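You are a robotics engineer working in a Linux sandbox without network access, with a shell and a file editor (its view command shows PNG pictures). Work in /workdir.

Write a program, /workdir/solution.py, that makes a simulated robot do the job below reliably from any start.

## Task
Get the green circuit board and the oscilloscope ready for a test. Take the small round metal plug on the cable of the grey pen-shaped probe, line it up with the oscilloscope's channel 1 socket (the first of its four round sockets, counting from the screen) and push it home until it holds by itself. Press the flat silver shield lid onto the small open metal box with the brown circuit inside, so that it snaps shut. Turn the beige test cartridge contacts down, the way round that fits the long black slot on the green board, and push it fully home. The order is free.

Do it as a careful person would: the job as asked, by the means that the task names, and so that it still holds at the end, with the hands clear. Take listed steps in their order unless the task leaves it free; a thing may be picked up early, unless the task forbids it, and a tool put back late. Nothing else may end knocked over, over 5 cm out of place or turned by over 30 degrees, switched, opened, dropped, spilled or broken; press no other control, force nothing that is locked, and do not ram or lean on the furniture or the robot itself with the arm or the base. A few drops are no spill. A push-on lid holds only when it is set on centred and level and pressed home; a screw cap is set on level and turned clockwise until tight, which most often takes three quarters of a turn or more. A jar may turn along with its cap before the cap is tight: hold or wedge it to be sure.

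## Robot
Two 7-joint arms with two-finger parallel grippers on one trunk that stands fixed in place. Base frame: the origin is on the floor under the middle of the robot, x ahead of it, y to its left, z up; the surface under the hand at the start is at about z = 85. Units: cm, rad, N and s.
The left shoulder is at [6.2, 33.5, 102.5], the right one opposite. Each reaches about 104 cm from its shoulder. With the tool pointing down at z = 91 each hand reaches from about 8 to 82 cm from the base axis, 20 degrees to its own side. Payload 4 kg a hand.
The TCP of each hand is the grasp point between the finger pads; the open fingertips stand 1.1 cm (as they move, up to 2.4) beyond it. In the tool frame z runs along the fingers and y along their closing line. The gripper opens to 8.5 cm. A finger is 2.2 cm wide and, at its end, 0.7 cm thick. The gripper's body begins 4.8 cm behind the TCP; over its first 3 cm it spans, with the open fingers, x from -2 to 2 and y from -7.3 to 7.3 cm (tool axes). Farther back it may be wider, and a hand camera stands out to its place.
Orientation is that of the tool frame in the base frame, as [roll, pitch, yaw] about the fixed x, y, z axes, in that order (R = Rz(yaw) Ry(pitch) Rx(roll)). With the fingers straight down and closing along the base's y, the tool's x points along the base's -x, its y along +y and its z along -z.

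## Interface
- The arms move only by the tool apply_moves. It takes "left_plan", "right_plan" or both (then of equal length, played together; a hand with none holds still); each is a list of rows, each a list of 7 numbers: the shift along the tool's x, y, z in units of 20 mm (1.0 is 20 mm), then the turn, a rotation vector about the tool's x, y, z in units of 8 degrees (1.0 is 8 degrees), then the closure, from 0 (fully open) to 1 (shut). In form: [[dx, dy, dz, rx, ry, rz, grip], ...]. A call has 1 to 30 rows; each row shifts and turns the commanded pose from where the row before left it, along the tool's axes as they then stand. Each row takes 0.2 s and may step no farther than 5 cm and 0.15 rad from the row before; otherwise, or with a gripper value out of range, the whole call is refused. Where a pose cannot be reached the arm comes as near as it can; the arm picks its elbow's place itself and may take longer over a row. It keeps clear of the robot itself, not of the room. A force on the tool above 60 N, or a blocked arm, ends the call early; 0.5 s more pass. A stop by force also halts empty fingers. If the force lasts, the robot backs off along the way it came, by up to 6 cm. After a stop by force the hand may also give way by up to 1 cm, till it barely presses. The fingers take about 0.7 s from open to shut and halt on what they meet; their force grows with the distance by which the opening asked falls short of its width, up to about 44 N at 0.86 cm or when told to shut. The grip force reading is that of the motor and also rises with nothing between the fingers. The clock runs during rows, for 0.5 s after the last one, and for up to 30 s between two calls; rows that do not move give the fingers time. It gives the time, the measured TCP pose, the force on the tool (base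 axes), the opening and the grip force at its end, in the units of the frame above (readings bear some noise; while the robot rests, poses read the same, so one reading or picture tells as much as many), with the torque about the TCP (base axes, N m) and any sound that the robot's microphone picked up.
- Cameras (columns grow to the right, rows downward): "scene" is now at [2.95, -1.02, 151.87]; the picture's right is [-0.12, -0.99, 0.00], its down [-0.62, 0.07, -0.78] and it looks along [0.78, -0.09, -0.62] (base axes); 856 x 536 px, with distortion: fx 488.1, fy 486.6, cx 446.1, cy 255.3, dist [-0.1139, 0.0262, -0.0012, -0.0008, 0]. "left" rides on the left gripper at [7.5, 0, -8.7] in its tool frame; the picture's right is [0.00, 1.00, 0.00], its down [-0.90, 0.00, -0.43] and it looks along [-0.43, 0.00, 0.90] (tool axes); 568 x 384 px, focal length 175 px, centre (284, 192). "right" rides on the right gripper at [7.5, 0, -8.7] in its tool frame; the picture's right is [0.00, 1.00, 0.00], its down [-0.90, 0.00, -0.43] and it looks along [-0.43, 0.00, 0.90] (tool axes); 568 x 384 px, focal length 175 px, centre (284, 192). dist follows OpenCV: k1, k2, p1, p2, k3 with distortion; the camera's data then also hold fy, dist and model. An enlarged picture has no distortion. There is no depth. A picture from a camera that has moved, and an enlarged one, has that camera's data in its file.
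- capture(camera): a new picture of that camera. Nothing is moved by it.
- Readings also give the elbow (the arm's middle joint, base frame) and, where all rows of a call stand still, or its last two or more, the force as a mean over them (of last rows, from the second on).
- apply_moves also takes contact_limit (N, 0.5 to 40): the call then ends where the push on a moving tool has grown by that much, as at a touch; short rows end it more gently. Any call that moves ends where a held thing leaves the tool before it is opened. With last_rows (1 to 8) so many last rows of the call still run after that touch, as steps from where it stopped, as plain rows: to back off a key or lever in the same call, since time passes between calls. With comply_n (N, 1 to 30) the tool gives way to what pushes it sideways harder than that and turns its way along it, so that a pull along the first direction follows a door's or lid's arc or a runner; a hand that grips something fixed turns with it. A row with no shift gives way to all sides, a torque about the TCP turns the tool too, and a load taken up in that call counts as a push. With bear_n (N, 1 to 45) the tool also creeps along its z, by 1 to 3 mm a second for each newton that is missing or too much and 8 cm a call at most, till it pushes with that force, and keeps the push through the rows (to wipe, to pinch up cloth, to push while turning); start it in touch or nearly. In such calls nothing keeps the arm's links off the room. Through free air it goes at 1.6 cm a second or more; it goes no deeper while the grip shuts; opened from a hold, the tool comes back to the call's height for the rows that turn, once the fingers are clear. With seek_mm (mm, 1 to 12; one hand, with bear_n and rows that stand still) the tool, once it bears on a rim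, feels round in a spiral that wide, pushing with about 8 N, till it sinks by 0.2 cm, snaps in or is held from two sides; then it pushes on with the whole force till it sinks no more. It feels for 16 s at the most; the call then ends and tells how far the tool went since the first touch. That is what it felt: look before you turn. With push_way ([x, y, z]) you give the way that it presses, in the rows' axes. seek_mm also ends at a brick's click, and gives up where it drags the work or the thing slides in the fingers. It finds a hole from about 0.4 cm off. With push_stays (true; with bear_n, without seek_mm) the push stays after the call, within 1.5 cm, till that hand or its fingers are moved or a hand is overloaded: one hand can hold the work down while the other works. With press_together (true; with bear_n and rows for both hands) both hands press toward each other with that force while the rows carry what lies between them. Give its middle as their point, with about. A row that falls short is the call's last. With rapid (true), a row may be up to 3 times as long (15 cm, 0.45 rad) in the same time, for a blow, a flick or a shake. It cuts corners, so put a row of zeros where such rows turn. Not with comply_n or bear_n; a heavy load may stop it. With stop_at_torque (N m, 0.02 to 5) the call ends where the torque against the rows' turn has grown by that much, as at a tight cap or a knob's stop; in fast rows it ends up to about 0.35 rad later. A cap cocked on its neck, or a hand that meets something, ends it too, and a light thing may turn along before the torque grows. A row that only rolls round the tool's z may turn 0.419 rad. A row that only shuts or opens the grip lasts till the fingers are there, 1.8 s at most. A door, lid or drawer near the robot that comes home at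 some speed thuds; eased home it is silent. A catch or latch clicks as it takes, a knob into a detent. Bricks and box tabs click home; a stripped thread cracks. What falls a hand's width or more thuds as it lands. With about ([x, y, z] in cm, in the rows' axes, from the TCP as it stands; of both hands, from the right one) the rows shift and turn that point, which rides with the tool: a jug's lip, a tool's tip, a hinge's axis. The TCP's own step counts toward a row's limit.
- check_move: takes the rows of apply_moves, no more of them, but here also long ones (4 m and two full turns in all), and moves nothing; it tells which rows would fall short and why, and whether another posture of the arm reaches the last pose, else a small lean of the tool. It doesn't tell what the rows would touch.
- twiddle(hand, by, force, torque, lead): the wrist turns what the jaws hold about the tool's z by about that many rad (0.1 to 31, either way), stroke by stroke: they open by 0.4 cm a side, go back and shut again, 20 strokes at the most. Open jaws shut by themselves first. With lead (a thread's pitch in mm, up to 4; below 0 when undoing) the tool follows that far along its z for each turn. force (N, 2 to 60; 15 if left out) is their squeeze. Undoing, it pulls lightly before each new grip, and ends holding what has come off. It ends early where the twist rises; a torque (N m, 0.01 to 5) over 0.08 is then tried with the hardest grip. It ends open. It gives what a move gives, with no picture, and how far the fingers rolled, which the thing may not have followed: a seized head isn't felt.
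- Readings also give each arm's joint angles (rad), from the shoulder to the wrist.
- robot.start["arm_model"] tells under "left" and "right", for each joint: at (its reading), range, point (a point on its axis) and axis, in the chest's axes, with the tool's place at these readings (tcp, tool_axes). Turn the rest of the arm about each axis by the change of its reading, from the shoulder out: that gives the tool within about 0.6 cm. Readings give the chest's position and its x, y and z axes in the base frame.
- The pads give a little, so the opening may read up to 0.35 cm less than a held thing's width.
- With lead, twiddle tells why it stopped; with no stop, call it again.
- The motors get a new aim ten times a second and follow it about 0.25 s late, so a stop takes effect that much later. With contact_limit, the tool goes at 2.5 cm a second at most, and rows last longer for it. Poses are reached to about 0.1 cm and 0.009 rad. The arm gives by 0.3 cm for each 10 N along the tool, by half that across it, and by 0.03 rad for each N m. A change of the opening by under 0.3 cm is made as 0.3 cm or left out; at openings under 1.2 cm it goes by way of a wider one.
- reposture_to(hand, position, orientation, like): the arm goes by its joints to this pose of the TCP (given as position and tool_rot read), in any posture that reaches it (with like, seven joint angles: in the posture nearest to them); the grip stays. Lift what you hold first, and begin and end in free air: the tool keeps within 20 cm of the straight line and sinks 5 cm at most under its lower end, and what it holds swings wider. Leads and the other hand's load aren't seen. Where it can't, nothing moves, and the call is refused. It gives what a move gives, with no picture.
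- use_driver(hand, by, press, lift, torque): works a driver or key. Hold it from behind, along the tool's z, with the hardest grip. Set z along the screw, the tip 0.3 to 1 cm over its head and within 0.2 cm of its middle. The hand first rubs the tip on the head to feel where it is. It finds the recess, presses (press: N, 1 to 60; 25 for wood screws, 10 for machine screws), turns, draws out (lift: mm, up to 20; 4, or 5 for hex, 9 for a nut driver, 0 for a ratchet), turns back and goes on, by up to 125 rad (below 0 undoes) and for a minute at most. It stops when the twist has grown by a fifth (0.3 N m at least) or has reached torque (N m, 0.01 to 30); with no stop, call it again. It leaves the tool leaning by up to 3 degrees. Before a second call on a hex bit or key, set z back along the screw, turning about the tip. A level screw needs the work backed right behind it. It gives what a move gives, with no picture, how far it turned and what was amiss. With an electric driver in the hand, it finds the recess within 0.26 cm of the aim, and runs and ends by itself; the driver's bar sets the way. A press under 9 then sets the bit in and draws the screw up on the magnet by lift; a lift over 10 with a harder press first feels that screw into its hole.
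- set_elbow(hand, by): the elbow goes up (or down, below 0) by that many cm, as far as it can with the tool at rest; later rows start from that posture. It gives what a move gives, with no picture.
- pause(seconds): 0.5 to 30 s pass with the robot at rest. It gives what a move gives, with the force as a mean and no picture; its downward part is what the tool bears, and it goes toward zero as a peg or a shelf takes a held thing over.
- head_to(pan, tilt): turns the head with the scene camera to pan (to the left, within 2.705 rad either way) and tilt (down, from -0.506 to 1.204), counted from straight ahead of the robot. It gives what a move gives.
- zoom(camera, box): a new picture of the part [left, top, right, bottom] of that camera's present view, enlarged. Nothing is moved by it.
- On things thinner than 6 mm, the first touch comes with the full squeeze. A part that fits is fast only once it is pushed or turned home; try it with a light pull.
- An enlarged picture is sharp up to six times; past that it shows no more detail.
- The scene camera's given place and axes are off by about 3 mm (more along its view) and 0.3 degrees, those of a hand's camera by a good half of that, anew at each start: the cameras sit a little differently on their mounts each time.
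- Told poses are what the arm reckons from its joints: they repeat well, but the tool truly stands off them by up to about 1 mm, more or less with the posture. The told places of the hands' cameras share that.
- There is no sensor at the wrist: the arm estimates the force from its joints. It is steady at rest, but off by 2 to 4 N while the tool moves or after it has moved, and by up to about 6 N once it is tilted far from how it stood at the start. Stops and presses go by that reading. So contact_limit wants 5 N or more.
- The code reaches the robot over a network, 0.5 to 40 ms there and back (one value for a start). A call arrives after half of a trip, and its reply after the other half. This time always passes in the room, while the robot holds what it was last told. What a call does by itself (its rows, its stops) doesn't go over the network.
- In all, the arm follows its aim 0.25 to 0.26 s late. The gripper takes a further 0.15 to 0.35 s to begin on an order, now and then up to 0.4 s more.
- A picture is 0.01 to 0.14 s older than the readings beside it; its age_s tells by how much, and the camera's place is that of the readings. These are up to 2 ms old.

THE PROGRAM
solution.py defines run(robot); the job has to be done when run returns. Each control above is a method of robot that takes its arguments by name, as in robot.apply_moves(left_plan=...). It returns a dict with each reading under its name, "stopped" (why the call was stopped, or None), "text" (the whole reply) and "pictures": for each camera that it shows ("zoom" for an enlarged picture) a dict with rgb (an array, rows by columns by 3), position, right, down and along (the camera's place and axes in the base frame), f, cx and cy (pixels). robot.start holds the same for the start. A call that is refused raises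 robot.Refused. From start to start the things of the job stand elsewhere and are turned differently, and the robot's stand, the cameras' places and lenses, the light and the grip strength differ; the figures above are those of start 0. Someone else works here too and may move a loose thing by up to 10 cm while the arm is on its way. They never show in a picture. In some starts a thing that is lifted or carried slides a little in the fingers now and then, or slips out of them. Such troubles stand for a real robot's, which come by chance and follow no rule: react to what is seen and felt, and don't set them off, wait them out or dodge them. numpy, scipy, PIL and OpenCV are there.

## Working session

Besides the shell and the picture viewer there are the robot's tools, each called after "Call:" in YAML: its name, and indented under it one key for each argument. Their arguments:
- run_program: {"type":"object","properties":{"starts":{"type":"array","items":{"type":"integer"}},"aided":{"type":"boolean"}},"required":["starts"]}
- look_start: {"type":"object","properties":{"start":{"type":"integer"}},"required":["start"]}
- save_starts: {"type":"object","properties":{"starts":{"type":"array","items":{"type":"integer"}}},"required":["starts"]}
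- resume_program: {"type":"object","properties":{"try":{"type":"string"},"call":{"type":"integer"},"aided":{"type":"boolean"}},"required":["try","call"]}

Start 0 reads:
time: 0.0
left_position: [32.89, 18.31, 125.1]
left_tool_rot: [-3.142, 0.0, 3.141]
left_wrist_force: [0.0, 0.0, 0.0]
left_wrist_torque: [0.0, 0.0, 0.0]
left_opening: 8.53
left_grip_force: 0.0
left_joint angles: [0.463, 0.033, -0.035, 1.162, 0.002, 1.944, 2.644]
left_elbow: [7.52, 32.9, 144.49]
right_position: [35.85, -11.34, 122.72]
right_tool_rot: [3.141, 0.002, -3.142]
right_wrist_force: [0.0, 0.0, 0.0]
right_wrist_torque: [0.0, 0.0, 0.0]
right_opening: 8.53
right_grip_force: 0.0
right_joint angles: [0.607, 0.168, -0.023, 1.089, 0.003, 1.883, 2.513]
right_elbow: [12.01, -29.5, 144.0]
chest position: [0.01, 0.01, 102.47]
chest axes: [[1.0, -0.0002, 0.0], [0.0002, 1.0, 0.0], [0.0, 0.0, 1.0]]
head pan, tilt: [-0.119, 0.668]
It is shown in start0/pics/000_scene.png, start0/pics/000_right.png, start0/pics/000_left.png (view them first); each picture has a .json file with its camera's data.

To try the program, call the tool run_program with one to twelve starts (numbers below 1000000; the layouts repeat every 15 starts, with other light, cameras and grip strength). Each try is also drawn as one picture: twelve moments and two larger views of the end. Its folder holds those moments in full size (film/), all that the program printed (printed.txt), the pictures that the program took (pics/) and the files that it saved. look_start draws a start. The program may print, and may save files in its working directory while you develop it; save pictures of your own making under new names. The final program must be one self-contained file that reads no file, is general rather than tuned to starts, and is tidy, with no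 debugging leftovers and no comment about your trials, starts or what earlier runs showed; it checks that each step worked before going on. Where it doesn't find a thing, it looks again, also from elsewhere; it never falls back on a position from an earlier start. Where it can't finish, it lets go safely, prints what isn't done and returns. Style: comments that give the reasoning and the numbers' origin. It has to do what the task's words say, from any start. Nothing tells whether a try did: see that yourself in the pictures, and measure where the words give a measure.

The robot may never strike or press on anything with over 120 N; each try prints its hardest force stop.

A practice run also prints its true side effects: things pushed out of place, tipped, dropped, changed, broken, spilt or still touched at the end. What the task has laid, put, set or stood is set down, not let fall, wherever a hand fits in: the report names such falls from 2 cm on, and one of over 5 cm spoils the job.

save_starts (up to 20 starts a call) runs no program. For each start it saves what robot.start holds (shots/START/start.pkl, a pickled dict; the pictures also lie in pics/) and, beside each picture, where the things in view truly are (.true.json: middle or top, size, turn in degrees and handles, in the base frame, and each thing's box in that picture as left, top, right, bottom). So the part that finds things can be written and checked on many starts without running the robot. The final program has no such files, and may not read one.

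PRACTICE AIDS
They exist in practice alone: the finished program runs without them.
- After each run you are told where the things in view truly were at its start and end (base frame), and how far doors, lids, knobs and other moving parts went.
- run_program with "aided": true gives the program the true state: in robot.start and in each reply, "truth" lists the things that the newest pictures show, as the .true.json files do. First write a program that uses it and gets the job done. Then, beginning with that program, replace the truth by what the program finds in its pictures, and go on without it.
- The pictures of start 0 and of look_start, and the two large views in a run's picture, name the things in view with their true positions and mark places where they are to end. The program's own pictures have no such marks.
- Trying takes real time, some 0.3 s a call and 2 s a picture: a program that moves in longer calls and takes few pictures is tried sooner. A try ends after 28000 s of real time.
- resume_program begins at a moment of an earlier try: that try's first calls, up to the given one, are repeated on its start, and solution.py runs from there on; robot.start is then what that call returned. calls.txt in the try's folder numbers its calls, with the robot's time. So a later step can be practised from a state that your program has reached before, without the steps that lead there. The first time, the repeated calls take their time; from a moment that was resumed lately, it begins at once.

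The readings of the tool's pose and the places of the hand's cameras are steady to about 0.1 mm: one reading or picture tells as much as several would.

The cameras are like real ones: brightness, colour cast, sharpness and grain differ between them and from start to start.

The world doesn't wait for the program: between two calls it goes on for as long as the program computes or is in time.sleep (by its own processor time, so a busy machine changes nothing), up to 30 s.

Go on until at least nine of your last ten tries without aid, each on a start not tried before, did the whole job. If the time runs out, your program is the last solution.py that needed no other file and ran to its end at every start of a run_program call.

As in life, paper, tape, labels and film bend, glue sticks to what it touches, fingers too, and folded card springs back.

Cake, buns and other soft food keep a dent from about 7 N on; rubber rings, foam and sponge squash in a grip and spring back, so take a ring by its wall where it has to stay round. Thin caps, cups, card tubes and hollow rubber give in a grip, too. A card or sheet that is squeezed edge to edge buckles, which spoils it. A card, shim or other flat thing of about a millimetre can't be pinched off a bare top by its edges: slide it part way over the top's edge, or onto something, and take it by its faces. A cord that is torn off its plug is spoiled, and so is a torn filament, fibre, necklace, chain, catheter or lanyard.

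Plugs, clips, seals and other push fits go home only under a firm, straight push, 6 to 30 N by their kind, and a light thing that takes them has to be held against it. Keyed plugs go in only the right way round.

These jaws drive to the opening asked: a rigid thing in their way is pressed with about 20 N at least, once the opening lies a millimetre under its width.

```bash
cd /workdir; ls -laR . | head -50; cat start0/pics/*.json; nproc; python3 -c "import cv2, scipy, numpy; print(cv2.__version__, scipy.__version__, numpy.__version__)"; python3 --version
```

```text
.:
total 16
drwxr-xr-x  4 agent agent 4096 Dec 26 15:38 .
drwxr-xr-x 22 root  root  4096 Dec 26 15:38 ..
drwxr-xr-x  2 agent agent 4096 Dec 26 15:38 pics
drwxr-xr-x  3 agent agent 4096 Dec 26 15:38 start0

./pics:
total 8
drwxr-xr-x 2 agent agent 4096 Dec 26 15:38 .
drwxr-xr-x 4 agent agent 4096 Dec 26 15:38 ..

./start0:
total 12
drwxr-xr-x 3 agent agent 4096 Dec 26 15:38 .
drwxr-xr-x 4 agent agent 4096 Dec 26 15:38 ..
drwxr-xr-x 2 agent agent 4096 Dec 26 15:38 pics

./start0/pics:
total 1332
drwxr-xr-x 2 agent agent   4096 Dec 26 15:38 .
drwxr-xr-x 3 agent agent   4096 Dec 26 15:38 ..
-rw-r--r-- 1 agent agent    194 Jan  1  1970 000_left.json
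-rw-r--r-- 1 agent agent 301284 Jan  1  1970 000_left.png
-rw-r--r-- 1 agent agent    195 Jan  1  1970 000_right.json
-rw-r--r-- 1 agent agent 288348 Jan  1  1970 000_right.png
-rw-r--r-- 1 agent agent    273 Jan  1  1970 000_scene.json
-rw-r--r-- 1 agent agent 747564 Jan  1  1970 000_scene.png
{"position": [25.32, 18.21, 133.79], "right": [0.0001, 1.0, -0.0012], "down": [0.9025, 0.0004, 0.4306], "along": [0.4306, -0.0011, -0.9025], "f": 174.9, "cx": 284.0, "cy": 192.0, "age_s": 0.023}{"position": [28.41, -11.33, 131.46], "right": [-0.0007, 1.0, -0.0001], "down": [0.9023, 0.0006, 0.4312], "along": [0.4312, 0.0002, -0.9023], "f": 174.9, "cx": 284.0, "cy": 192.0, "age_s": 0.025}{"position": [2.95, -1.02, 151.87], "right": [-0.1189, -0.9929, 0.0], "down": [-0.6156, 0.0737, -0.7846], "along": [0.779, -0.0933, -0.62], "f": 488.1, "cx": 446.1, "cy": 255.3, "fy": 486.6, "dist": [-0.1139, 0.0262, -0.0012, -0.0008, 0], "model": "radial", "age_s": 0.028}2
4.12.0 1.16.1 2.3.5
Python 3.13.15
```

View /workdir/start0/pics/000_scene.png

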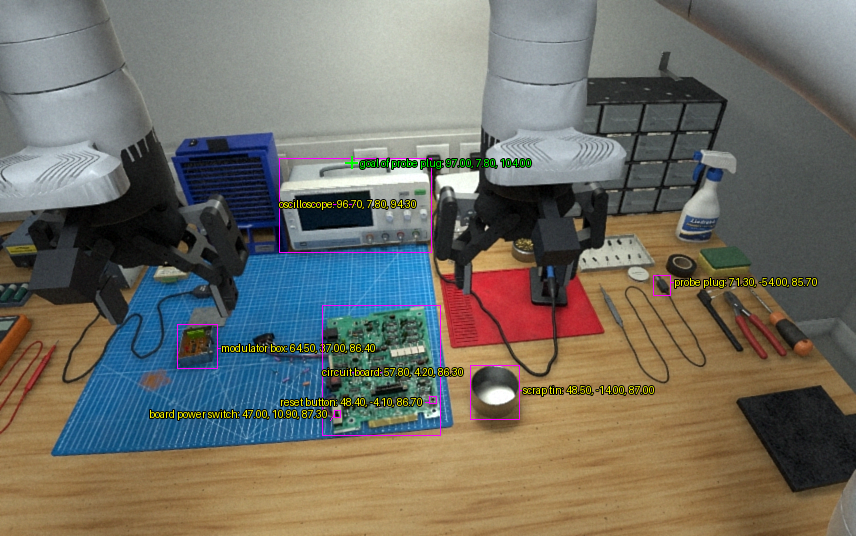

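View /workdir/start0/pics/000_right.png

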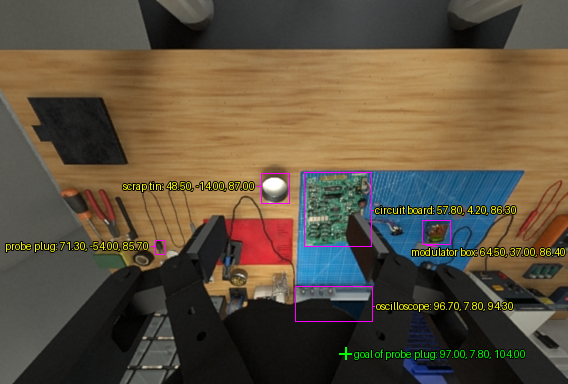

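View /workdir/start0/pics/000_left.png

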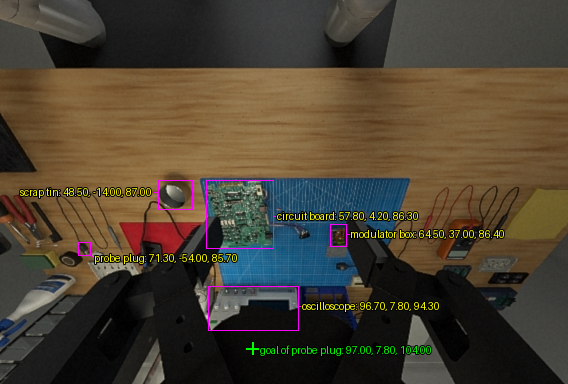

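Call:
save_starts:
  starts: [0,1,2,3,4,5,6,7,8,9,10,11,12,13,14]

```text
shots/0: start.pkl, pics/000_scene.true.json, pics/000_right.true.json, pics/000_left.true.json
shots/1: start.pkl, pics/000_scene.true.json, pics/000_right.true.json, pics/000_left.true.json
shots/2: start.pkl, pics/000_scene.true.json, pics/000_right.true.json, pics/000_left.true.json
shots/3: start.pkl, pics/000_scene.true.json, pics/000_right.true.json, pics/000_left.true.json
shots/4: start.pkl, pics/000_scene.true.json, pics/000_right.true.json, pics/000_left.true.json
shots/5: start.pkl, pics/000_scene.true.json, pics/000_right.true.json, pics/000_left.true.json
shots/6: start.pkl, pics/000_scene.true.json, pics/000_right.true.json, pics/000_left.true.json
shots/7: start.pkl, pics/000_scene.true.json, pics/000_right.true.json, pics/000_left.true.json
shots/8: start.pkl, pics/000_scene.true.json, pics/000_right.true.json, pics/000_left.true.json
shots/9: start.pkl, pics/000_scene.true.json, pics/000_right.true.json, pics/000_left.true.json
shots/10: start.pkl, pics/000_scene.true.json, pics/000_right.true.json, pics/000_left.true.json
shots/11: start.pkl, pics/000_scene.true.json, pics/000_right.true.json, pics/000_left.true.json
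shots/12: start.pkl, pics/000_scene.true.json, pics/000_right.true.json, pics/000_left.true.json
shots/13: start.pkl, pics/000_scene.true.json, pics/000_right.true.json, pics/000_left.true.json
shots/14: start.pkl, pics/000_scene.true.json, pics/000_right.true.json, pics/000_left.true.json
```

```bash
cd /workdir; ls shots/0 shots/0/pics; cat shots/0/pics/000_scene.true.json; echo; python3 -c "
import pickle
d=pickle.load(open('shots/0/start.pkl','rb'))
for k,v in d.items():
    if k=='pictures':
        for c,p in v.items(): print(c,{a:(b if a!='rgb' else b.shape) for a,b in p.items()})
    else: print(k,':',v)
"
```

```text
shots/0:
pics
start.pkl

shots/0/pics:
000_left.json
000_left.png
000_left.true.json
000_right.json
000_right.png
000_right.true.json
000_scene.json
000_scene.png
000_scene.true.json
{"time_s": 0.0, "things": [{"name": "probe plug", "centre": [71.3, -54.0, 85.7], "size": [1.5, 1.5, 4.4], "yaw": -90.0, "tilt": 90, "foot_top_z": [85.0, 86.5], "box": [653, 275, 670, 295]}, {"name": "oscilloscope", "centre": [96.7, 7.8, 94.3], "size": [31.2, 18.7, 13.7], "yaw": -90.0, "tilt": 90, "foot_top_z": [85.0, 103.7], "box": [279, 158, 431, 252]}, {"name": "modulator box", "centre": [64.5, 37.0, 86.4], "size": [7.1, 6.0, 2.3], "yaw": -173.0, "tilt": 0, "foot_top_z": [85.2, 87.5], "box": [177, 324, 217, 368]}, {"name": "circuit board", "centre": [57.8, 4.2, 86.3], "size": [19.9, 25.4, 2.1], "yaw": -84.0, "tilt": 0, "foot_top_z": [85.2, 87.3], "box": [322, 305, 440, 435]}, {"name": "scrap tin", "centre": [48.5, -14.0, 87.0], "size": [7.6, 7.6, 4.0], "yaw": -90.0, "tilt": 0, "foot_top_z": [85.0, 89.0], "box": [470, 365, 519, 419]}, {"name": "reset button", "centre": [48.4, -4.1, 86.7], "handles": [[48.4, -4.1, 87.3]], "moves": "slides", "axis": [0.0, 0.0, -1.0], "now":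 -0.0, "shut_open": [0.0, 0.2], "box": [429, 396, 436, 403]}, {"name": "board power switch", "centre": [47.0, 10.9, 87.3], "handles": [[47.0, 10.9, 87.5]], "moves": "slides", "axis": [1.0, 0.1, 0.0], "now": 0.0, "shut_open": [0.0, 0.5], "box": [334, 410, 340, 417]}]}
stopped : None
text : time: 0.0
left_position: [32.89, 18.31, 125.1]
left_tool_rot: [-3.142, 0.0, 3.141]
left_wrist_force: [0.0, 0.0, 0.0]
left_wrist_torque: [0.0, 0.0, 0.0]
left_opening: 8.53
left_grip_force: 0.0
left_joint angles: [0.463, 0.033, -0.035, 1.162, 0.002, 1.944, 2.644]
left_elbow: [7.52, 32.9, 144.49]
right_position: [35.85, -11.34, 122.72]
right_tool_rot: [3.141, 0.002, -3.142]
right_wrist_force: [0.0, 0.0, 0.0]
right_wrist_torque: [0.0, 0.0, 0.0]
right_opening: 8.53
right_grip_force: 0.0
right_joint angles: [0.607, 0.168, -0.023, 1.089, 0.003, 1.883, 2.513]
right_elbow: [12.01, -29.5, 144.0]
chest position: [0.01, 0.01, 102.47]
chest axes: [[1.0, -0.0002, 0.0], [0.0002, 1.0, 0.0], [0.0, 0.0, 1.0]]
head pan, tilt: [-0.119, 0.668]
time : 0.0
left_position : [32.89, 18.31, 125.1]
left_tool_rot : [-3.142, 0.0, 3.141]
left_wrist_force : [0.0, 0.0, 0.0]
left_wrist_torque : [0.0, 0.0, 0.0]
left_opening : 8.53
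left_grip_force : 0.0
left_joint angles : [0.463, 0.033, -0.035, 1.162, 0.002, 1.944, 2.644]
left_elbow : [7.52, 32.9, 144.49]
right_position : [35.85, -11.34, 122.72]
right_tool_rot : [3.141, 0.002, -3.142]
right_wrist_force : [0.0, 0.0, 0.0]
right_wrist_torque : [0.0, 0.0, 0.0]
right_opening : 8.53
right_grip_force : 0.0
right_joint angles : [0.607, 0.168, -0.023, 1.089, 0.003, 1.883, 2.513]
right_elbow : [12.01, -29.5, 144.0]
chest position : [0.01, 0.01, 102.47]
chest axes : [[1.0, -0.0002, 0.0], [0.0002, 1.0, 0.0], [0.0, 0.0, 1.0]]
head pan, tilt : [-0.119, 0.668]
scene {'position': array([  2.95,  -1.02, 151.87]), 'right': array([-0.1189, -0.9929,  0.    ]), 'down': array([-0.6156,  0.0737, -0.7846]), 'along': array([ 0.779 , -0.0933, -0.62  ]), 'f': 488.1, 'cx': 446.1, 'cy': 255.3, 'fy': 486.6, 'dist': array([-0.1139,  0.0262, -0.0012, -0.0008,  0.    ]), 'model': 'radial', 'age_s': 0.028, 'rgb': (536, 856, 3)}
right {'position': array([ 28.41, -11.33, 131.46]), 'right': array([-7.e-04,  1.e+00, -1.e-04]), 'down': array([9.023e-01, 6.000e-04, 4.312e-01]), 'along': array([ 4.312e-01,  2.000e-04, -9.023e-01]), 'f': 174.9, 'cx': 284.0, 'cy': 192.0, 'age_s': 0.025, 'rgb': (384, 568, 3)}
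left {'position': array([ 25.32,  18.21, 133.79]), 'right': array([ 1.0e-04,  1.0e+00, -1.2e-03]), 'down': array([9.025e-01, 4.000e-04, 4.306e-01]), 'along': array([ 0.4306, -0.0011, -0.9025]), 'f': 174.9, 'cx': 284.0, 'cy': 192.0, 'age_s': 0.023, 'rgb': (384, 568, 3)}
arm_model : {'left': {'at': [0.46304, 0.03316, -0.03456, 1.16291, 0.00122, 1.94482, 2.64487], 'range': [[-3.05433, 3.05433], [-2.19911, 2.19911], [-3.05433, 3.05433], [0.03491, 2.53073], [-3.05433, 3.05433], [-2.04204, 2.04204], [-3.05433, 3.05433]], 'point': [[6.0, 33.0, -12.84], [6.24, 33.48, 0.0], [7.15, 33.74, 21.03], [7.47, 32.87, 42.05], [24.21, 23.06, 49.68], [32.87, 18.34, 53.56], [32.87, 18.32, 36.81]], 'axis': [[0.0, 0.0, -1.0], [0.4467, 0.8947, 0.0], [0.0297, -0.0148, 0.9995], [0.4773, 0.8788, -0.0011], [0.818, -0.4438, 0.366], [0.4768, 0.879, 0.0], [0.0006, -0.0003, -1.0]], 'slides': [False, False, False, False, False, False, False], 'tcp': [32.88, 18.32, 22.61], 'tool_axes': [[-1.0, 0.0003, -0.0006], [0.0003, 1.0, -0.0003], [0.0006, -0.0003, -1.0]]}, 'right': {'at': [0.60685, 0.16703, -0.02269, 1.08996, 0.00419, 1.88338, 2.51415], 'range': [[-3.05433, 3.05433], [-2.19911, 2.19911], [-3.05433, 3.05433], [0.03491, 2.53073], [-3.05433, 3.05433], [-2.04204, 2.04204], [-3.05433, 3.05433]], 'point': [[6.0, -33.0, -12.84], [6.31, -33.44, 0.0], [9.54, -31.97, 20.75], [12.04, -29.46, 41.49], [27.71, -17.3, 47.93], [35.85, -11.36, 51.2], [35.86, -11.34, 34.46]], 'axis': [[0.0, 0.0, 1.0], [-0.5703, 0.8214, 0.0], [-0.1366, -0.0948, -0.9861], [-0.5885, 0.8085, 0.0038], [-0.7697, -0.5588, -0.3087], [-0.5874, 0.8093, -0.0003], [-0.0012, -0.0005, 1.0]], 'slides': [False, False, False, False, False, False, False], 'tcp': [35.88, -11.33, 20.25], 'tool_axes': [[-1.0, -0.0004, -0.0012], [-0.0004, 1.0, 0.0005], [0.0012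, 0.0005, -1.0]]}}
```

```bash
cd /workdir; python3 -c "
import json,glob
for s in range(15):
    things={}
    for c in ['scene','right','left']:
        d=json.load(open(f'shots/{s}/pics/000_{c}.true.json'))
        L=d if isinstance(d,list) else d.get('things',d)
        for t in L:
            things[t['name']]=t
    print('---',s)
    for n,t in things.items(): print('  ',{k:v for k,v in t.items() if k!='box'})
"
```

```text
--- 0
   {'name': 'probe plug', 'centre': [71.3, -54.0, 85.7], 'size': [1.5, 1.5, 4.4], 'yaw': -90.0, 'tilt': 90, 'foot_top_z': [85.0, 86.5]}
   {'name': 'oscilloscope', 'centre': [96.7, 7.8, 94.3], 'size': [31.2, 18.7, 13.7], 'yaw': -90.0, 'tilt': 90, 'foot_top_z': [85.0, 103.7]}
   {'name': 'modulator box', 'centre': [64.5, 37.0, 86.4], 'size': [7.1, 6.0, 2.3], 'yaw': -173.0, 'tilt': 0, 'foot_top_z': [85.2, 87.5]}
   {'name': 'circuit board', 'centre': [57.8, 4.2, 86.3], 'size': [19.9, 25.4, 2.1], 'yaw': -84.0, 'tilt': 0, 'foot_top_z': [85.2, 87.3]}
   {'name': 'scrap tin', 'centre': [48.5, -14.0, 87.0], 'size': [7.6, 7.6, 4.0], 'yaw': -90.0, 'tilt': 0, 'foot_top_z': [85.0, 89.0]}
   {'name': 'reset button', 'centre': [48.4, -4.1, 86.7], 'handles': [[48.4, -4.1, 87.3]], 'moves': 'slides', 'axis': [0.0, 0.0, -1.0], 'now': -0.0, 'shut_open': [0.0, 0.2]}
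   {'name': 'board power switch', 'centre': [47.0, 10.9, 87.3], 'handles': [[47.0, 10.9, 87.5]], 'moves': 'slides', 'axis': [1.0, 0.1, 0.0], 'now': 0.0, 'shut_open': [0.0, 0.5]}
--- 1
   {'name': 'probe plug', 'centre': [71.3, -54.0, 85.7], 'size': [1.5, 1.5, 4.4], 'yaw': -90.0, 'tilt': 90, 'foot_top_z': [85.0, 86.5]}
   {'name': 'oscilloscope', 'centre': [96.7, 7.8, 94.3], 'size': [31.2, 18.7, 13.7], 'yaw': -90.0, 'tilt': 90, 'foot_top_z': [85.0, 103.7]}
   {'name': 'modulator box', 'centre': [52.3, 31.7, 86.4], 'size': [7.1, 6.0, 2.3], 'yaw': 60.0, 'tilt': 0, 'foot_top_z': [85.2, 87.5]}
   {'name': 'circuit board', 'centre': [66.7, 5.6, 86.3], 'size': [19.9, 25.4, 2.1], 'yaw': -90.0, 'tilt': 0, 'foot_top_z': [85.2, 87.3]}
   {'name': 'scrap tin', 'centre': [48.5, -14.0, 87.0], 'size': [7.6, 7.6, 4.0], 'yaw': -90.0, 'tilt': 0, 'foot_top_z': [85.0, 89.0]}
   {'name': 'board power switch', 'centre': [56.6, 13.3, 87.3], 'handles': [[56.6, 13.3, 87.5]], 'moves': 'slides', 'axis': [1.0, 0.0, 0.0], 'now': 0.0, 'shut_open': [0.0, 0.5]}
   {'name': 'reset button', 'centre': [56.5, -1.7, 86.7], 'handles': [[56.5, -1.7, 87.3]], 'moves': 'slides', 'axis': [0.0, 0.0, -1.0], 'now': -0.0, 'shut_open': [0.0, 0.2]}
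--- 2
   {'name': 'probe plug', 'centre': [71.3, -59.0, 85.7], 'size': [1.5, 1.5, 4.4], 'yaw': -90.0, 'tilt': 90, 'foot_top_z': [85.0, 86.5]}
   {'name': 'oscilloscope', 'centre': [96.7, 2.8, 94.3], 'size': [31.2, 18.7, 13.7], 'yaw': -90.0, 'tilt': 90, 'foot_top_z': [85.0, 103.7]}
   {'name': 'modulator box', 'centre': [63.5, 29.4, 86.4], 'size': [7.1, 6.0, 2.3], 'yaw': -178.0, 'tilt': 0, 'foot_top_z': [85.2, 87.5]}
   {'name': 'circuit board', 'centre': [66.7, 0.6, 86.3], 'size': [19.9, 25.4, 2.1], 'yaw': -90.0, 'tilt': 0, 'foot_top_z': [85.2, 87.3]}
   {'name': 'scrap tin', 'centre': [48.5, -19.0, 87.0], 'size': [7.6, 7.6, 4.0], 'yaw': -90.0, 'tilt': 0, 'foot_top_z': [85.0, 89.0]}
   {'name': 'board power switch', 'centre': [56.6, 8.3, 87.3], 'handles': [[56.6, 8.3, 87.5]], 'moves': 'slides', 'axis': [1.0, 0.0, 0.0], 'now': 0.0, 'shut_open': [0.0, 0.5]}
--- 3
   {'name': 'probe plug', 'centre': [71.3, -54.0, 85.7], 'size': [1.5, 1.5, 4.4], 'yaw': -90.0, 'tilt': 90, 'foot_top_z': [85.0, 86.5]}
   {'name': 'oscilloscope', 'centre': [96.7, 7.8, 94.3], 'size': [31.2, 18.7, 13.7], 'yaw': -90.0, 'tilt': 90, 'foot_top_z': [85.0, 103.7]}
   {'name': 'modulator box', 'centre': [48.9, 9.5, 86.4], 'size': [7.1, 6.0, 2.3], 'yaw': 100.0, 'tilt': 0, 'foot_top_z': [85.2, 87.5]}
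   {'name': 'circuit board', 'centre': [66.7, 5.6, 86.3], 'size': [19.9, 25.4, 2.1], 'yaw': -90.0, 'tilt': 0, 'foot_top_z': [85.2, 87.3]}
   {'name': 'scrap tin', 'centre': [48.5, -14.0, 87.0], 'size': [7.6, 7.6, 4.0], 'yaw': -90.0, 'tilt': 0, 'foot_top_z': [85.0, 89.0]}
--- 4
   {'name': 'probe plug', 'centre': [71.3, -54.0, 85.7], 'size': [1.5, 1.5, 4.4], 'yaw': -90.0, 'tilt': 90, 'foot_top_z': [85.0, 86.5]}
   {'name': 'oscilloscope', 'centre': [96.6, 7.8, 94.3], 'size': [31.2, 18.7, 13.7], 'yaw': -90.0, 'tilt': 90, 'foot_top_z': [85.0, 103.7]}
   {'name': 'modulator box', 'centre': [47.4, 6.1, 86.4], 'size': [7.1, 6.0, 2.3], 'yaw': 178.0, 'tilt': 0, 'foot_top_z': [85.2, 87.5]}
   {'name': 'circuit board', 'centre': [75.7, 7.9, 86.3], 'size': [19.9, 25.4, 2.1], 'yaw': 6.0, 'tilt': 0, 'foot_top_z': [85.2, 87.3]}
   {'name': 'scrap tin', 'centre': [48.5, -14.0, 87.0], 'size': [7.6, 7.6, 4.0], 'yaw': -90.0, 'tilt': 0, 'foot_top_z': [85.0, 89.0]}
   {'name': 'power connector', 'centre': [54.7, 14.7, 86.2], 'size': [3.8, 1.8, 1.4], 'yaw': -161.0, 'tilt': 90, 'foot_top_z': [85.2, 87.1]}
--- 5
   {'name': 'probe plug', 'centre': [71.3, -59.0, 85.7], 'size': [1.5, 1.5, 4.4], 'yaw': -90.0, 'tilt': 90, 'foot_top_z': [85.0, 86.5]}
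   {'name': 'oscilloscope', 'centre': [96.7, 2.8, 94.3], 'size': [31.2, 18.7, 13.7], 'yaw': -90.0, 'tilt': 90, 'foot_top_z': [85.0, 103.7]}
   {'name': 'modulator box', 'centre': [64.0, 28.6, 86.4], 'size': [7.1, 6.0, 2.3], 'yaw': 46.0, 'tilt': 0, 'foot_top_z': [85.2, 87.5]}
   {'name': 'circuit board', 'centre': [66.7, 0.6, 86.3], 'size': [19.9, 25.4, 2.1], 'yaw': -90.0, 'tilt': 0, 'foot_top_z': [85.2, 87.3]}
   {'name': 'scrap tin', 'centre': [48.5, -19.0, 87.0], 'size': [7.6, 7.6, 4.0], 'yaw': -90.0, 'tilt': 0, 'foot_top_z': [85.0, 89.0]}
   {'name': 'reset button', 'centre': [56.5, -6.7, 86.7], 'handles': [[56.5, -6.7, 87.3]], 'moves': 'slides', 'axis': [0.0, 0.0, -1.0], 'now': -0.0, 'shut_open': [0.0, 0.2]}
   {'name': 'board power switch', 'centre': [56.6, 8.3, 87.3], 'handles': [[56.6, 8.3, 87.5]], 'moves': 'slides', 'axis': [1.0, 0.0, 0.0], 'now': 0.0, 'shut_open': [0.0, 0.5]}
--- 6
   {'name': 'probe plug', 'centre': [71.3, -54.0, 85.7], 'size': [1.5, 1.5, 4.4], 'yaw': -90.0, 'tilt': 90, 'foot_top_z': [85.0, 86.5]}
   {'name': 'oscilloscope', 'centre': [96.7, 7.8, 94.3], 'size': [31.2, 18.7, 13.7], 'yaw': -90.0, 'tilt': 90, 'foot_top_z': [85.0, 103.7]}
   {'name': 'modulator box', 'centre': [63.5, 26.3, 86.4], 'size': [7.1, 6.0, 2.3], 'yaw': 177.0, 'tilt': 0, 'foot_top_z': [85.2, 87.5]}
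   {'name': 'circuit board', 'centre': [66.7, 5.6, 86.3], 'size': [19.9, 25.4, 2.1], 'yaw': -90.0, 'tilt': 0, 'foot_top_z': [85.2, 87.3]}
   {'name': 'scrap tin', 'centre': [48.5, -14.0, 87.0], 'size': [7.6, 7.6, 4.0], 'yaw': -90.0, 'tilt': 0, 'foot_top_z': [85.0, 89.0]}
--- 7
   {'name': 'probe plug', 'centre': [71.3, -54.0, 85.7], 'size': [1.5, 1.5, 4.4], 'yaw': -90.0, 'tilt': 90, 'foot_top_z': [85.0, 86.5]}
   {'name': 'oscilloscope', 'centre': [96.7, 7.8, 94.3], 'size': [31.2, 18.7, 13.7], 'yaw': -90.0, 'tilt': 90, 'foot_top_z': [85.0, 103.7]}
   {'name': 'modulator box', 'centre': [51.4, 37.1, 86.4], 'size': [7.1, 6.0, 2.3], 'yaw': -51.0, 'tilt': 0, 'foot_top_z': [85.2, 87.5]}
   {'name': 'circuit board', 'centre': [66.7, 5.6, 86.3], 'size': [19.9, 25.4, 2.1], 'yaw': -90.0, 'tilt': 0, 'foot_top_z': [85.2, 87.3]}
   {'name': 'scrap tin', 'centre': [48.5, -14.0, 87.0], 'size': [7.6, 7.6, 4.0], 'yaw': -90.0, 'tilt': 0, 'foot_top_z': [85.0, 89.0]}
--- 8
   {'name': 'probe plug', 'centre': [71.3, -64.0, 85.7], 'size': [1.5, 1.5, 4.4], 'yaw': -90.0, 'tilt': 90, 'foot_top_z': [85.0, 86.5]}
   {'name': 'oscilloscope', 'centre': [96.6, -2.2, 94.3], 'size': [31.2, 18.7, 13.7], 'yaw': -90.0, 'tilt': 90, 'foot_top_z': [85.0, 103.7]}
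   {'name': 'modulator box', 'centre': [47.7, 23.2, 86.4], 'size': [7.1, 6.0, 2.3], 'yaw': 67.0, 'tilt': 0, 'foot_top_z': [85.2, 87.5]}
   {'name': 'circuit board', 'centre': [66.7, -4.4, 86.3], 'size': [19.9, 25.4, 2.1], 'yaw': -90.0, 'tilt': 0, 'foot_top_z': [85.2, 87.3]}
   {'name': 'scrap tin', 'centre': [48.5, -24.0, 87.0], 'size': [7.6, 7.6, 4.0], 'yaw': -90.0, 'tilt': 0, 'foot_top_z': [85.0, 89.0]}
--- 9
   {'name': 'probe plug', 'centre': [71.3, -54.0, 85.7], 'size': [1.5, 1.5, 4.4], 'yaw': -90.0, 'tilt': 90, 'foot_top_z': [85.0, 86.5]}
   {'name': 'oscilloscope', 'centre': [96.7, 7.8, 94.3], 'size': [31.2, 18.7, 13.7], 'yaw': -90.0, 'tilt': 90, 'foot_top_z': [85.0, 103.7]}
   {'name': 'modulator box', 'centre': [65.1, 37.3, 86.4], 'size': [7.1, 6.0, 2.3], 'yaw': -142.0, 'tilt': 0, 'foot_top_z': [85.2, 87.5]}
   {'name': 'circuit board', 'centre': [66.7, 5.6, 86.3], 'size': [19.9, 25.4, 2.1], 'yaw': -90.0, 'tilt': 0, 'foot_top_z': [85.2, 87.3]}
   {'name': 'scrap tin', 'centre': [48.5, -14.0, 87.0], 'size': [7.6, 7.6, 4.0], 'yaw': -90.0, 'tilt': 0, 'foot_top_z': [85.0, 89.0]}
--- 10
   {'name': 'probe plug', 'centre': [71.3, -49.0, 85.7], 'size': [1.5, 1.5, 4.4], 'yaw': -90.0, 'tilt': 90, 'foot_top_z': [85.0, 86.5]}
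   {'name': 'oscilloscope', 'centre': [96.7, 12.8, 94.3], 'size': [31.2, 18.7, 13.7], 'yaw': -90.0, 'tilt': 90, 'foot_top_z': [85.0, 103.7]}
   {'name': 'modulator box', 'centre': [63.7, 36.0, 86.4], 'size': [7.1, 6.0, 2.3], 'yaw': 104.0, 'tilt': 0, 'foot_top_z': [85.2, 87.5]}
   {'name': 'circuit board', 'centre': [66.7, 10.6, 86.3], 'size': [19.9, 25.4, 2.1], 'yaw': -90.0, 'tilt': 0, 'foot_top_z': [85.2, 87.3]}
   {'name': 'scrap tin', 'centre': [48.5, -9.0, 87.0], 'size': [7.6, 7.6, 4.0], 'yaw': -90.0, 'tilt': 0, 'foot_top_z': [85.0, 89.0]}
--- 11
   {'name': 'probe plug', 'centre': [71.3, -49.0, 85.7], 'size': [1.5, 1.5, 4.4], 'yaw': -90.0, 'tilt': 90, 'foot_top_z': [85.0, 86.5]}
   {'name': 'oscilloscope', 'centre': [96.7, 12.8, 94.3], 'size': [31.2, 18.7, 13.7], 'yaw': -90.0, 'tilt': 90, 'foot_top_z': [85.0, 103.7]}
   {'name': 'modulator box', 'centre': [52.2, 29.8, 86.4], 'size': [7.1, 6.0, 2.3], 'yaw': 14.0, 'tilt': 0, 'foot_top_z': [85.2, 87.5]}
   {'name': 'circuit board', 'centre': [69.8, 8.7, 86.3], 'size': [19.9, 25.4, 2.1], 'yaw': -89.0, 'tilt': 0, 'foot_top_z': [85.2, 87.3]}
   {'name': 'scrap tin', 'centre': [48.5, -9.0, 87.0], 'size': [7.6, 7.6, 4.0], 'yaw': -90.0, 'tilt': 0, 'foot_top_z': [85.0, 89.0]}
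--- 12
   {'name': 'probe plug', 'centre': [71.3, -54.0, 85.7], 'size': [1.5, 1.5, 4.4], 'yaw': -90.0, 'tilt': 90, 'foot_top_z': [85.0, 86.5]}
   {'name': 'oscilloscope', 'centre': [96.7, 7.8, 94.3], 'size': [31.2, 18.7, 13.7], 'yaw': -90.0, 'tilt': 90, 'foot_top_z': [85.0, 103.7]}
   {'name': 'modulator box', 'centre': [56.5, 33.9, 86.4], 'size': [7.1, 6.0, 2.3], 'yaw': -31.0, 'tilt': 0, 'foot_top_z': [85.2, 87.5]}
   {'name': 'circuit board', 'centre': [66.7, 5.6, 86.3], 'size': [19.9, 25.4, 2.1], 'yaw': -90.0, 'tilt': 0, 'foot_top_z': [85.2, 87.3]}
   {'name': 'scrap tin', 'centre': [48.5, -14.0, 87.0], 'size': [7.6, 7.6, 4.0], 'yaw': -90.0, 'tilt': 0, 'foot_top_z': [85.0, 89.0]}
--- 13
   {'name': 'probe plug', 'centre': [71.3, -54.0, 85.7], 'size': [1.5, 1.5, 4.4], 'yaw': -90.0, 'tilt': 90, 'foot_top_z': [85.0, 86.5]}
   {'name': 'oscilloscope', 'centre': [96.7, 7.8, 94.3], 'size': [31.2, 18.7, 13.7], 'yaw': -90.0, 'tilt': 90, 'foot_top_z': [85.0, 103.7]}
   {'name': 'modulator box', 'centre': [59.2, 32.5, 86.4], 'size': [7.1, 6.0, 2.3], 'yaw': -175.0, 'tilt': 0, 'foot_top_z': [85.2, 87.5]}
   {'name': 'circuit board', 'centre': [71.4, 6.0, 86.3], 'size': [19.9, 25.4, 2.1], 'yaw': 2.0, 'tilt': 0, 'foot_top_z': [85.2, 87.3]}
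   {'name': 'scrap tin', 'centre': [48.5, -14.0, 87.0], 'size': [7.6, 7.6, 4.0], 'yaw': -90.0, 'tilt': 0, 'foot_top_z': [85.0, 89.0]}
   {'name': 'power connector', 'centre': [51.0, 14.4, 86.2], 'size': [3.8, 1.8, 1.4], 'yaw': -166.0, 'tilt': 90, 'foot_top_z': [85.2, 87.1]}
--- 14
   {'name': 'probe plug', 'centre': [71.3, -54.0, 85.7], 'size': [1.5, 1.5, 4.4], 'yaw': -90.0, 'tilt': 90, 'foot_top_z': [85.0, 86.5]}
   {'name': 'oscilloscope', 'centre': [96.7, 7.8, 94.3], 'size': [31.2, 18.7, 13.7], 'yaw': -90.0, 'tilt': 90, 'foot_top_z': [85.0, 103.7]}
   {'name': 'modulator box', 'centre': [60.0, 27.6, 86.4], 'size': [7.1, 6.0, 2.3], 'yaw': -25.0, 'tilt': 0, 'foot_top_z': [85.2, 87.5]}
   {'name': 'circuit board', 'centre': [69.1, 4.2, 86.3], 'size': [19.9, 25.4, 2.1], 'yaw': -86.0, 'tilt': 0, 'foot_top_z': [85.2, 87.3]}
   {'name': 'scrap tin', 'centre': [48.5, -14.0, 87.0], 'size': [7.6, 7.6, 4.0], 'yaw': -90.0, 'tilt': 0, 'foot_top_z': [85.0, 89.0]}
   {'name': 'reset button', 'centre': [59.4, -3.8, 86.7], 'handles': [[59.4, -3.8, 87.3]], 'moves': 'slides', 'axis': [0.0, 0.0, -1.0], 'now': -0.0, 'shut_open': [0.0, 0.2]}
   {'name': 'pulled capacitor', 'centre': [57.1, 17.3, 85.5], 'size': [2.0, 0.5, 0.5], 'yaw': 129.0, 'tilt': 0, 'foot_top_z': [85.2, 85.7]}
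   {'name': 'board power switch', 'centre': [58.5, 11.2, 87.3], 'handles': [[58.5, 11.2, 87.5]], 'moves': 'slides', 'axis': [1.0, 0.06, 0.0], 'now': 0.0, 'shut_open': [0.0, 0.5]}
```

```bash
cd /workdir; mkdir -p view; python3 -c "
import cv2, numpy as np
for g in range(0,15,4):
    ims=[cv2.imread(f'shots/{s}/pics/000_scene.png') for s in range(g,min(15,g+4))]
    for i,im in enumerate(ims): cv2.putText(im,str(g+i),(10,30),0,1,(0,0,255),2)
    while len(ims)<4: ims.append(np.zeros_like(ims[0]))
    cv2.imwrite(f'view/sc{g}.png',np.vstack([np.hstack(ims[:2]),np.hstack(ims[2:])]))
"
```

```text
(no output)
```

View /workdir/view/sc0.png

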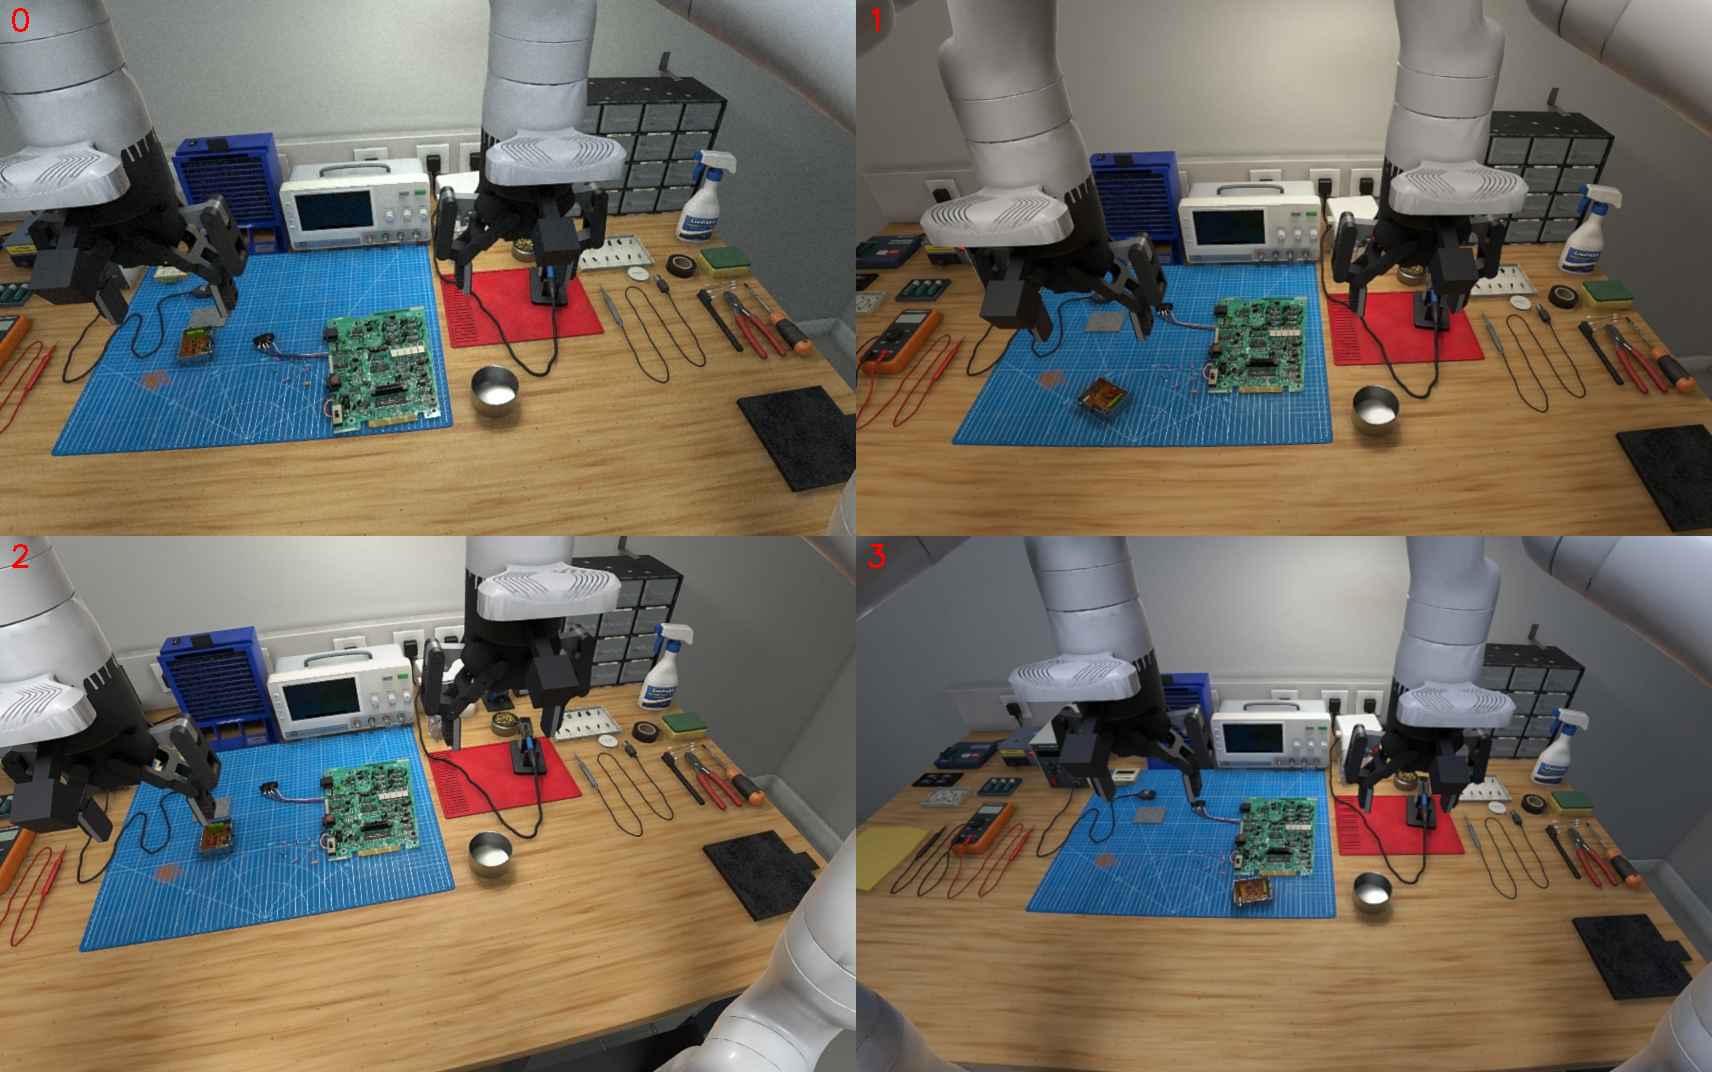

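View /workdir/view/sc4.png

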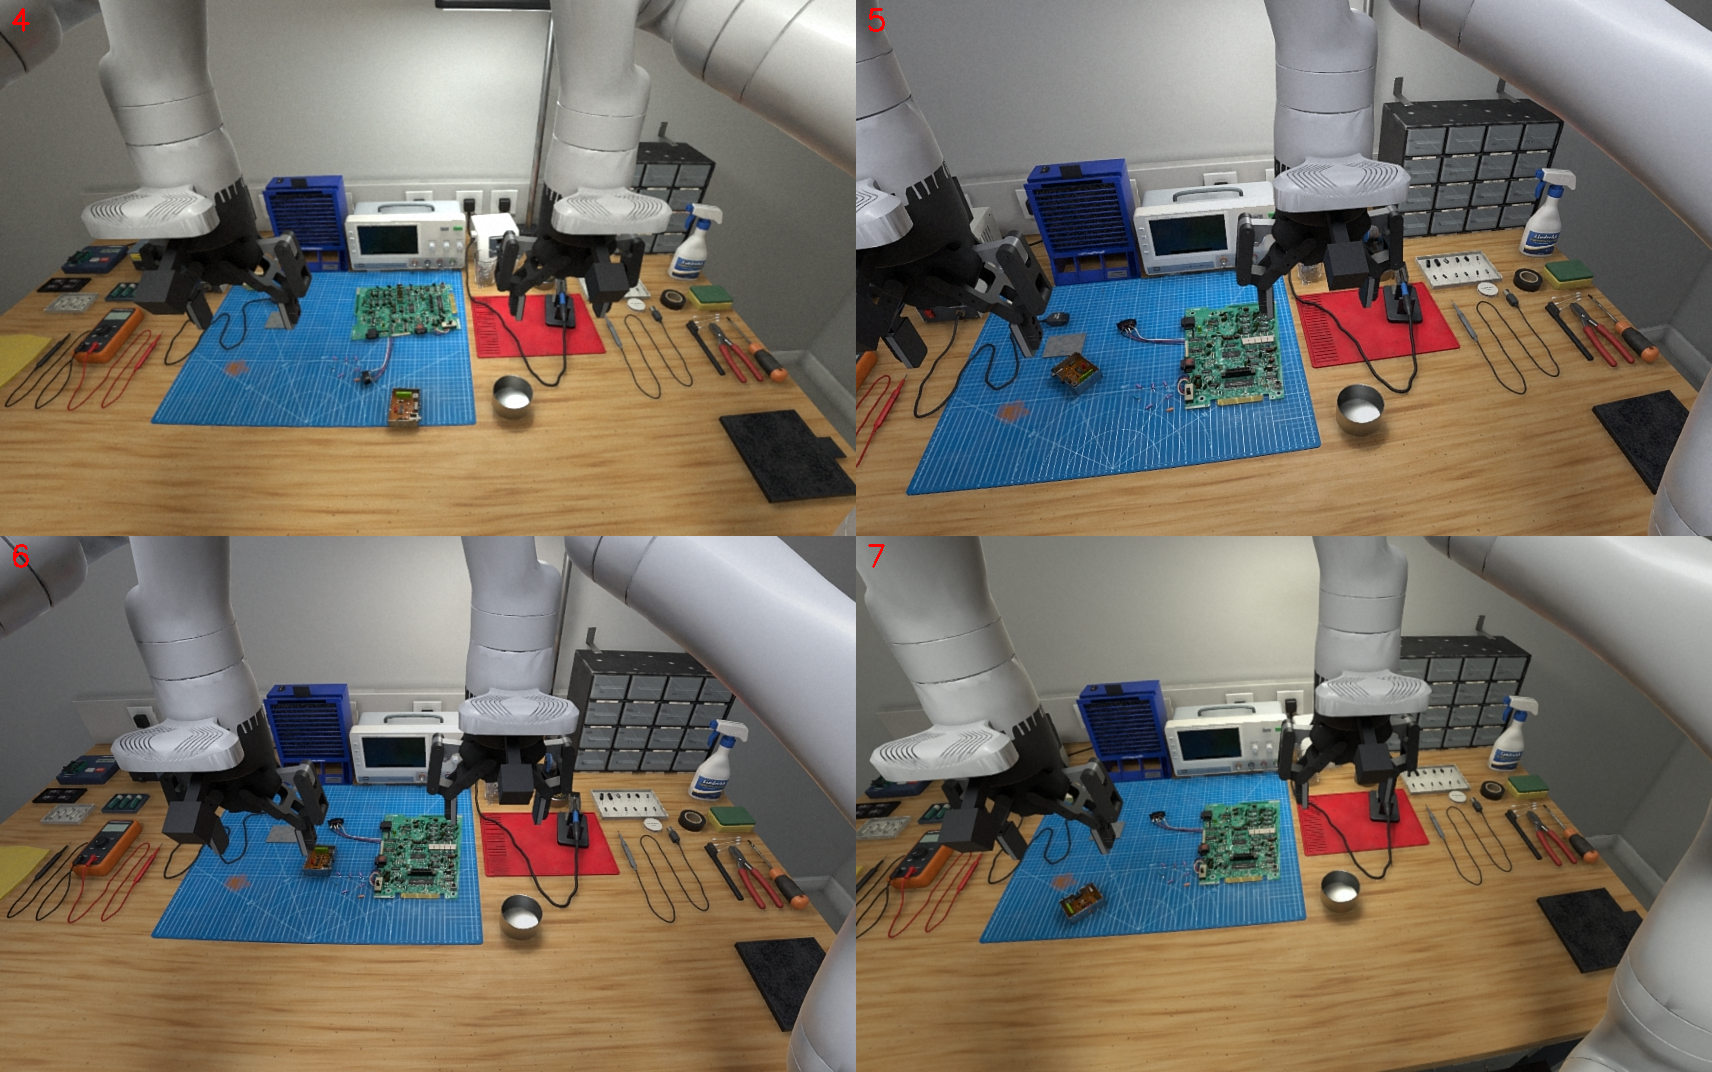

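```bash
cd /workdir; mkdir -p dev; cat > dev/base.py <<'EOF'
import numpy as np, cv2, json, pickle, os, time
from scipy.spatial.transform import Rotation as Rot
np.set_printoptions(precision=3, suppress=True, linewidth=160)
DOWN = np.diag([-1.0, 1.0, -1.0])
def Rz(a): return Rot.from_euler('z', a, degrees=True).as_matrix()
def Ry(a): return Rot.from_euler('y', a, degrees=True).as_matrix()
def Rx(a): return Rot.from_euler('x', a, degrees=True).as_matrix()
def project(cam, P):
    P = np.atleast_2d(np.asarray(P, float)) - cam['position']
    z = P @ cam['along']; x = P @ cam['right'] / z; y = P @ cam['down'] / z
    if cam.get('dist') is not None:
        k1, k2, p1, p2, k3 = cam['dist']; r2 = x*x + y*y
        g = 1 + k1*r2 + k2*r2*r2 + k3*r2**3
        x, y = x*g + 2*p1*x*y + p2*(r2 + 2*x*x), y*g + p1*(r2 + 2*y*y) + 2*p2*x*y
    return np.c_[cam['cx'] + cam['f']*x, cam['cy'] + cam.get('fy', cam['f'])*y]
class B:
    def __init__(s, robot):
        s.r = robot; s.last = robot.start; s.grip = {'left': 0.0, 'right': 0.0}; s.shots = {}
    def pose(s, h):
        return np.array(s.last[h+'_position'], float), Rot.from_euler('xyz', s.last[h+'_tool_rot']).as_matrix()
    def rows(s, h, p1, R1, step=4.0, astep=0.13, n=None, grip=None):
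        p, R = s.pose(h)
        if R1 is None: R1 = R
        rv = Rot.from_matrix(R.T @ R1).as_rotvec(); d = np.asarray(p1, float) - p
        if n is None: n = max(1, int(np.ceil(max(np.linalg.norm(d)/step, np.linalg.norm(rv)/astep))))
        dR = Rot.from_rotvec(rv/n).as_matrix(); out = []
        g = s.grip[h] if grip is None else grip
        for i in range(n):
            out.append([*(R.T @ d/n/2), *(np.degrees(rv/n)/8), g]); R = R @ dR
        return [[float(v) for v in r] for r in out]
    def go(s, h, p1, R1=None, step=4.0, astep=0.13, grip=None, n=None, **kw):
        if grip is not None: s.grip[h] = grip
        rows = s.rows(h, p1, R1, step, astep, n)
        for i in range(0, len(rows), 30):
            s.last = s.r.apply_moves(**{h+'_plan': rows[i:i+30]}, **kw)
            if s.last['stopped']: print('STOP', s.last['stopped']); break
        p, R = s.pose(h)
        e = np.degrees(Rot.from_matrix(R.T @ R1).magnitude()) if R1 is not None else 0
        print(h, 'to', np.asarray(p1), 'at', p, 'rot err %.2f' % e, 'F', s.last[h+'_wrist_force'], 'open', s.last[h+'_opening'], 'q', s.last[h+'_joint angles'], 'el', s.last[h+'_elbow'])
        return s.last
    def setgrip(s, h, g):
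        s.grip[h] = g
        s.last = s.r.apply_moves(**{h+'_plan': [[0, 0, 0, 0, 0, 0, float(g)]]})
        print(h, 'grip', g, 'open', s.last[h+'_opening'], 'force', s.last[h+'_grip_force'], 'F', s.last[h+'_wrist_force'], s.last['stopped'])
    def keep(s, name, rep, key):
        pic = dict(rep['pictures'][key]); pic['truth'] = rep.get('truth')
        pic['state'] = {k: v for k, v in s.last.items() if k not in ('pictures', 'text', 'arm_model', 'truth')}
        s.shots[name] = pic
        pickle.dump(pic, open(f'x_{name}.pkl', 'wb'))
        cv2.imwrite(f'x_{name}.png', pic['rgb'][..., ::-1])
        return pic
    def cap(s, cam, name):
        return s.keep(name, s.r.capture(camera=cam), cam)
    def zoom(s, cam, box, name):
        return s.keep(name, s.r.zoom(camera=cam, box=[int(round(v)) for v in box]), 'zoom')
    def zoom_at(s, cam, full, P, half, name):
        u, v = project(full, P)[0]
        H, W = full['rgb'].shape[:2]
        return s.zoom(cam, [u-half, v-half*H/W, u+half, v+half*H/W], name)
EOF
cat > dev/e1.py <<'EOF'
def run(robot):
    b = B(robot)
    print(os.getcwd(), os.listdir('.'))
    print([k for k in robot.start])
    r = b.go('left', [25, 50, 120], DOWN)
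    print(r['text']); print(list(r['pictures']))
    b.go('right', [25, -50, 120], DOWN)
    b.last = robot.head_to(pan=0.15, tilt=0.7)
    print(b.last['text'])
    full = b.cap('scene', 'scene')
    for t in full['truth'] or []: print(t)
    for n, P, half in [('cart', [85, 52, 86], 70), ('lid', [72, 37, 85], 70), ('scope', [90, 0, 89], 70), ('board', [60, 4, 86], 90), ('box', [64, 37, 86], 70)]:
        z = b.zoom_at('scene', full, P, half, n)
        print(n, z['rgb'].shape, z['f'], z['cx'], z['cy'])
        for t in z['truth'] or []: print('   ', t)
    b.last = robot.head_to(pan=-0.6, tilt=0.7)
    full = b.cap('scene', 'scene2')
    z = b.zoom_at('scene', full, [68, -52, 86], 90, 'plug')
    for t in z['truth'] or []: print('   ', t)
EOF
cat dev/base.py dev/e1.py > solution.py
```

```text
(no output)
```

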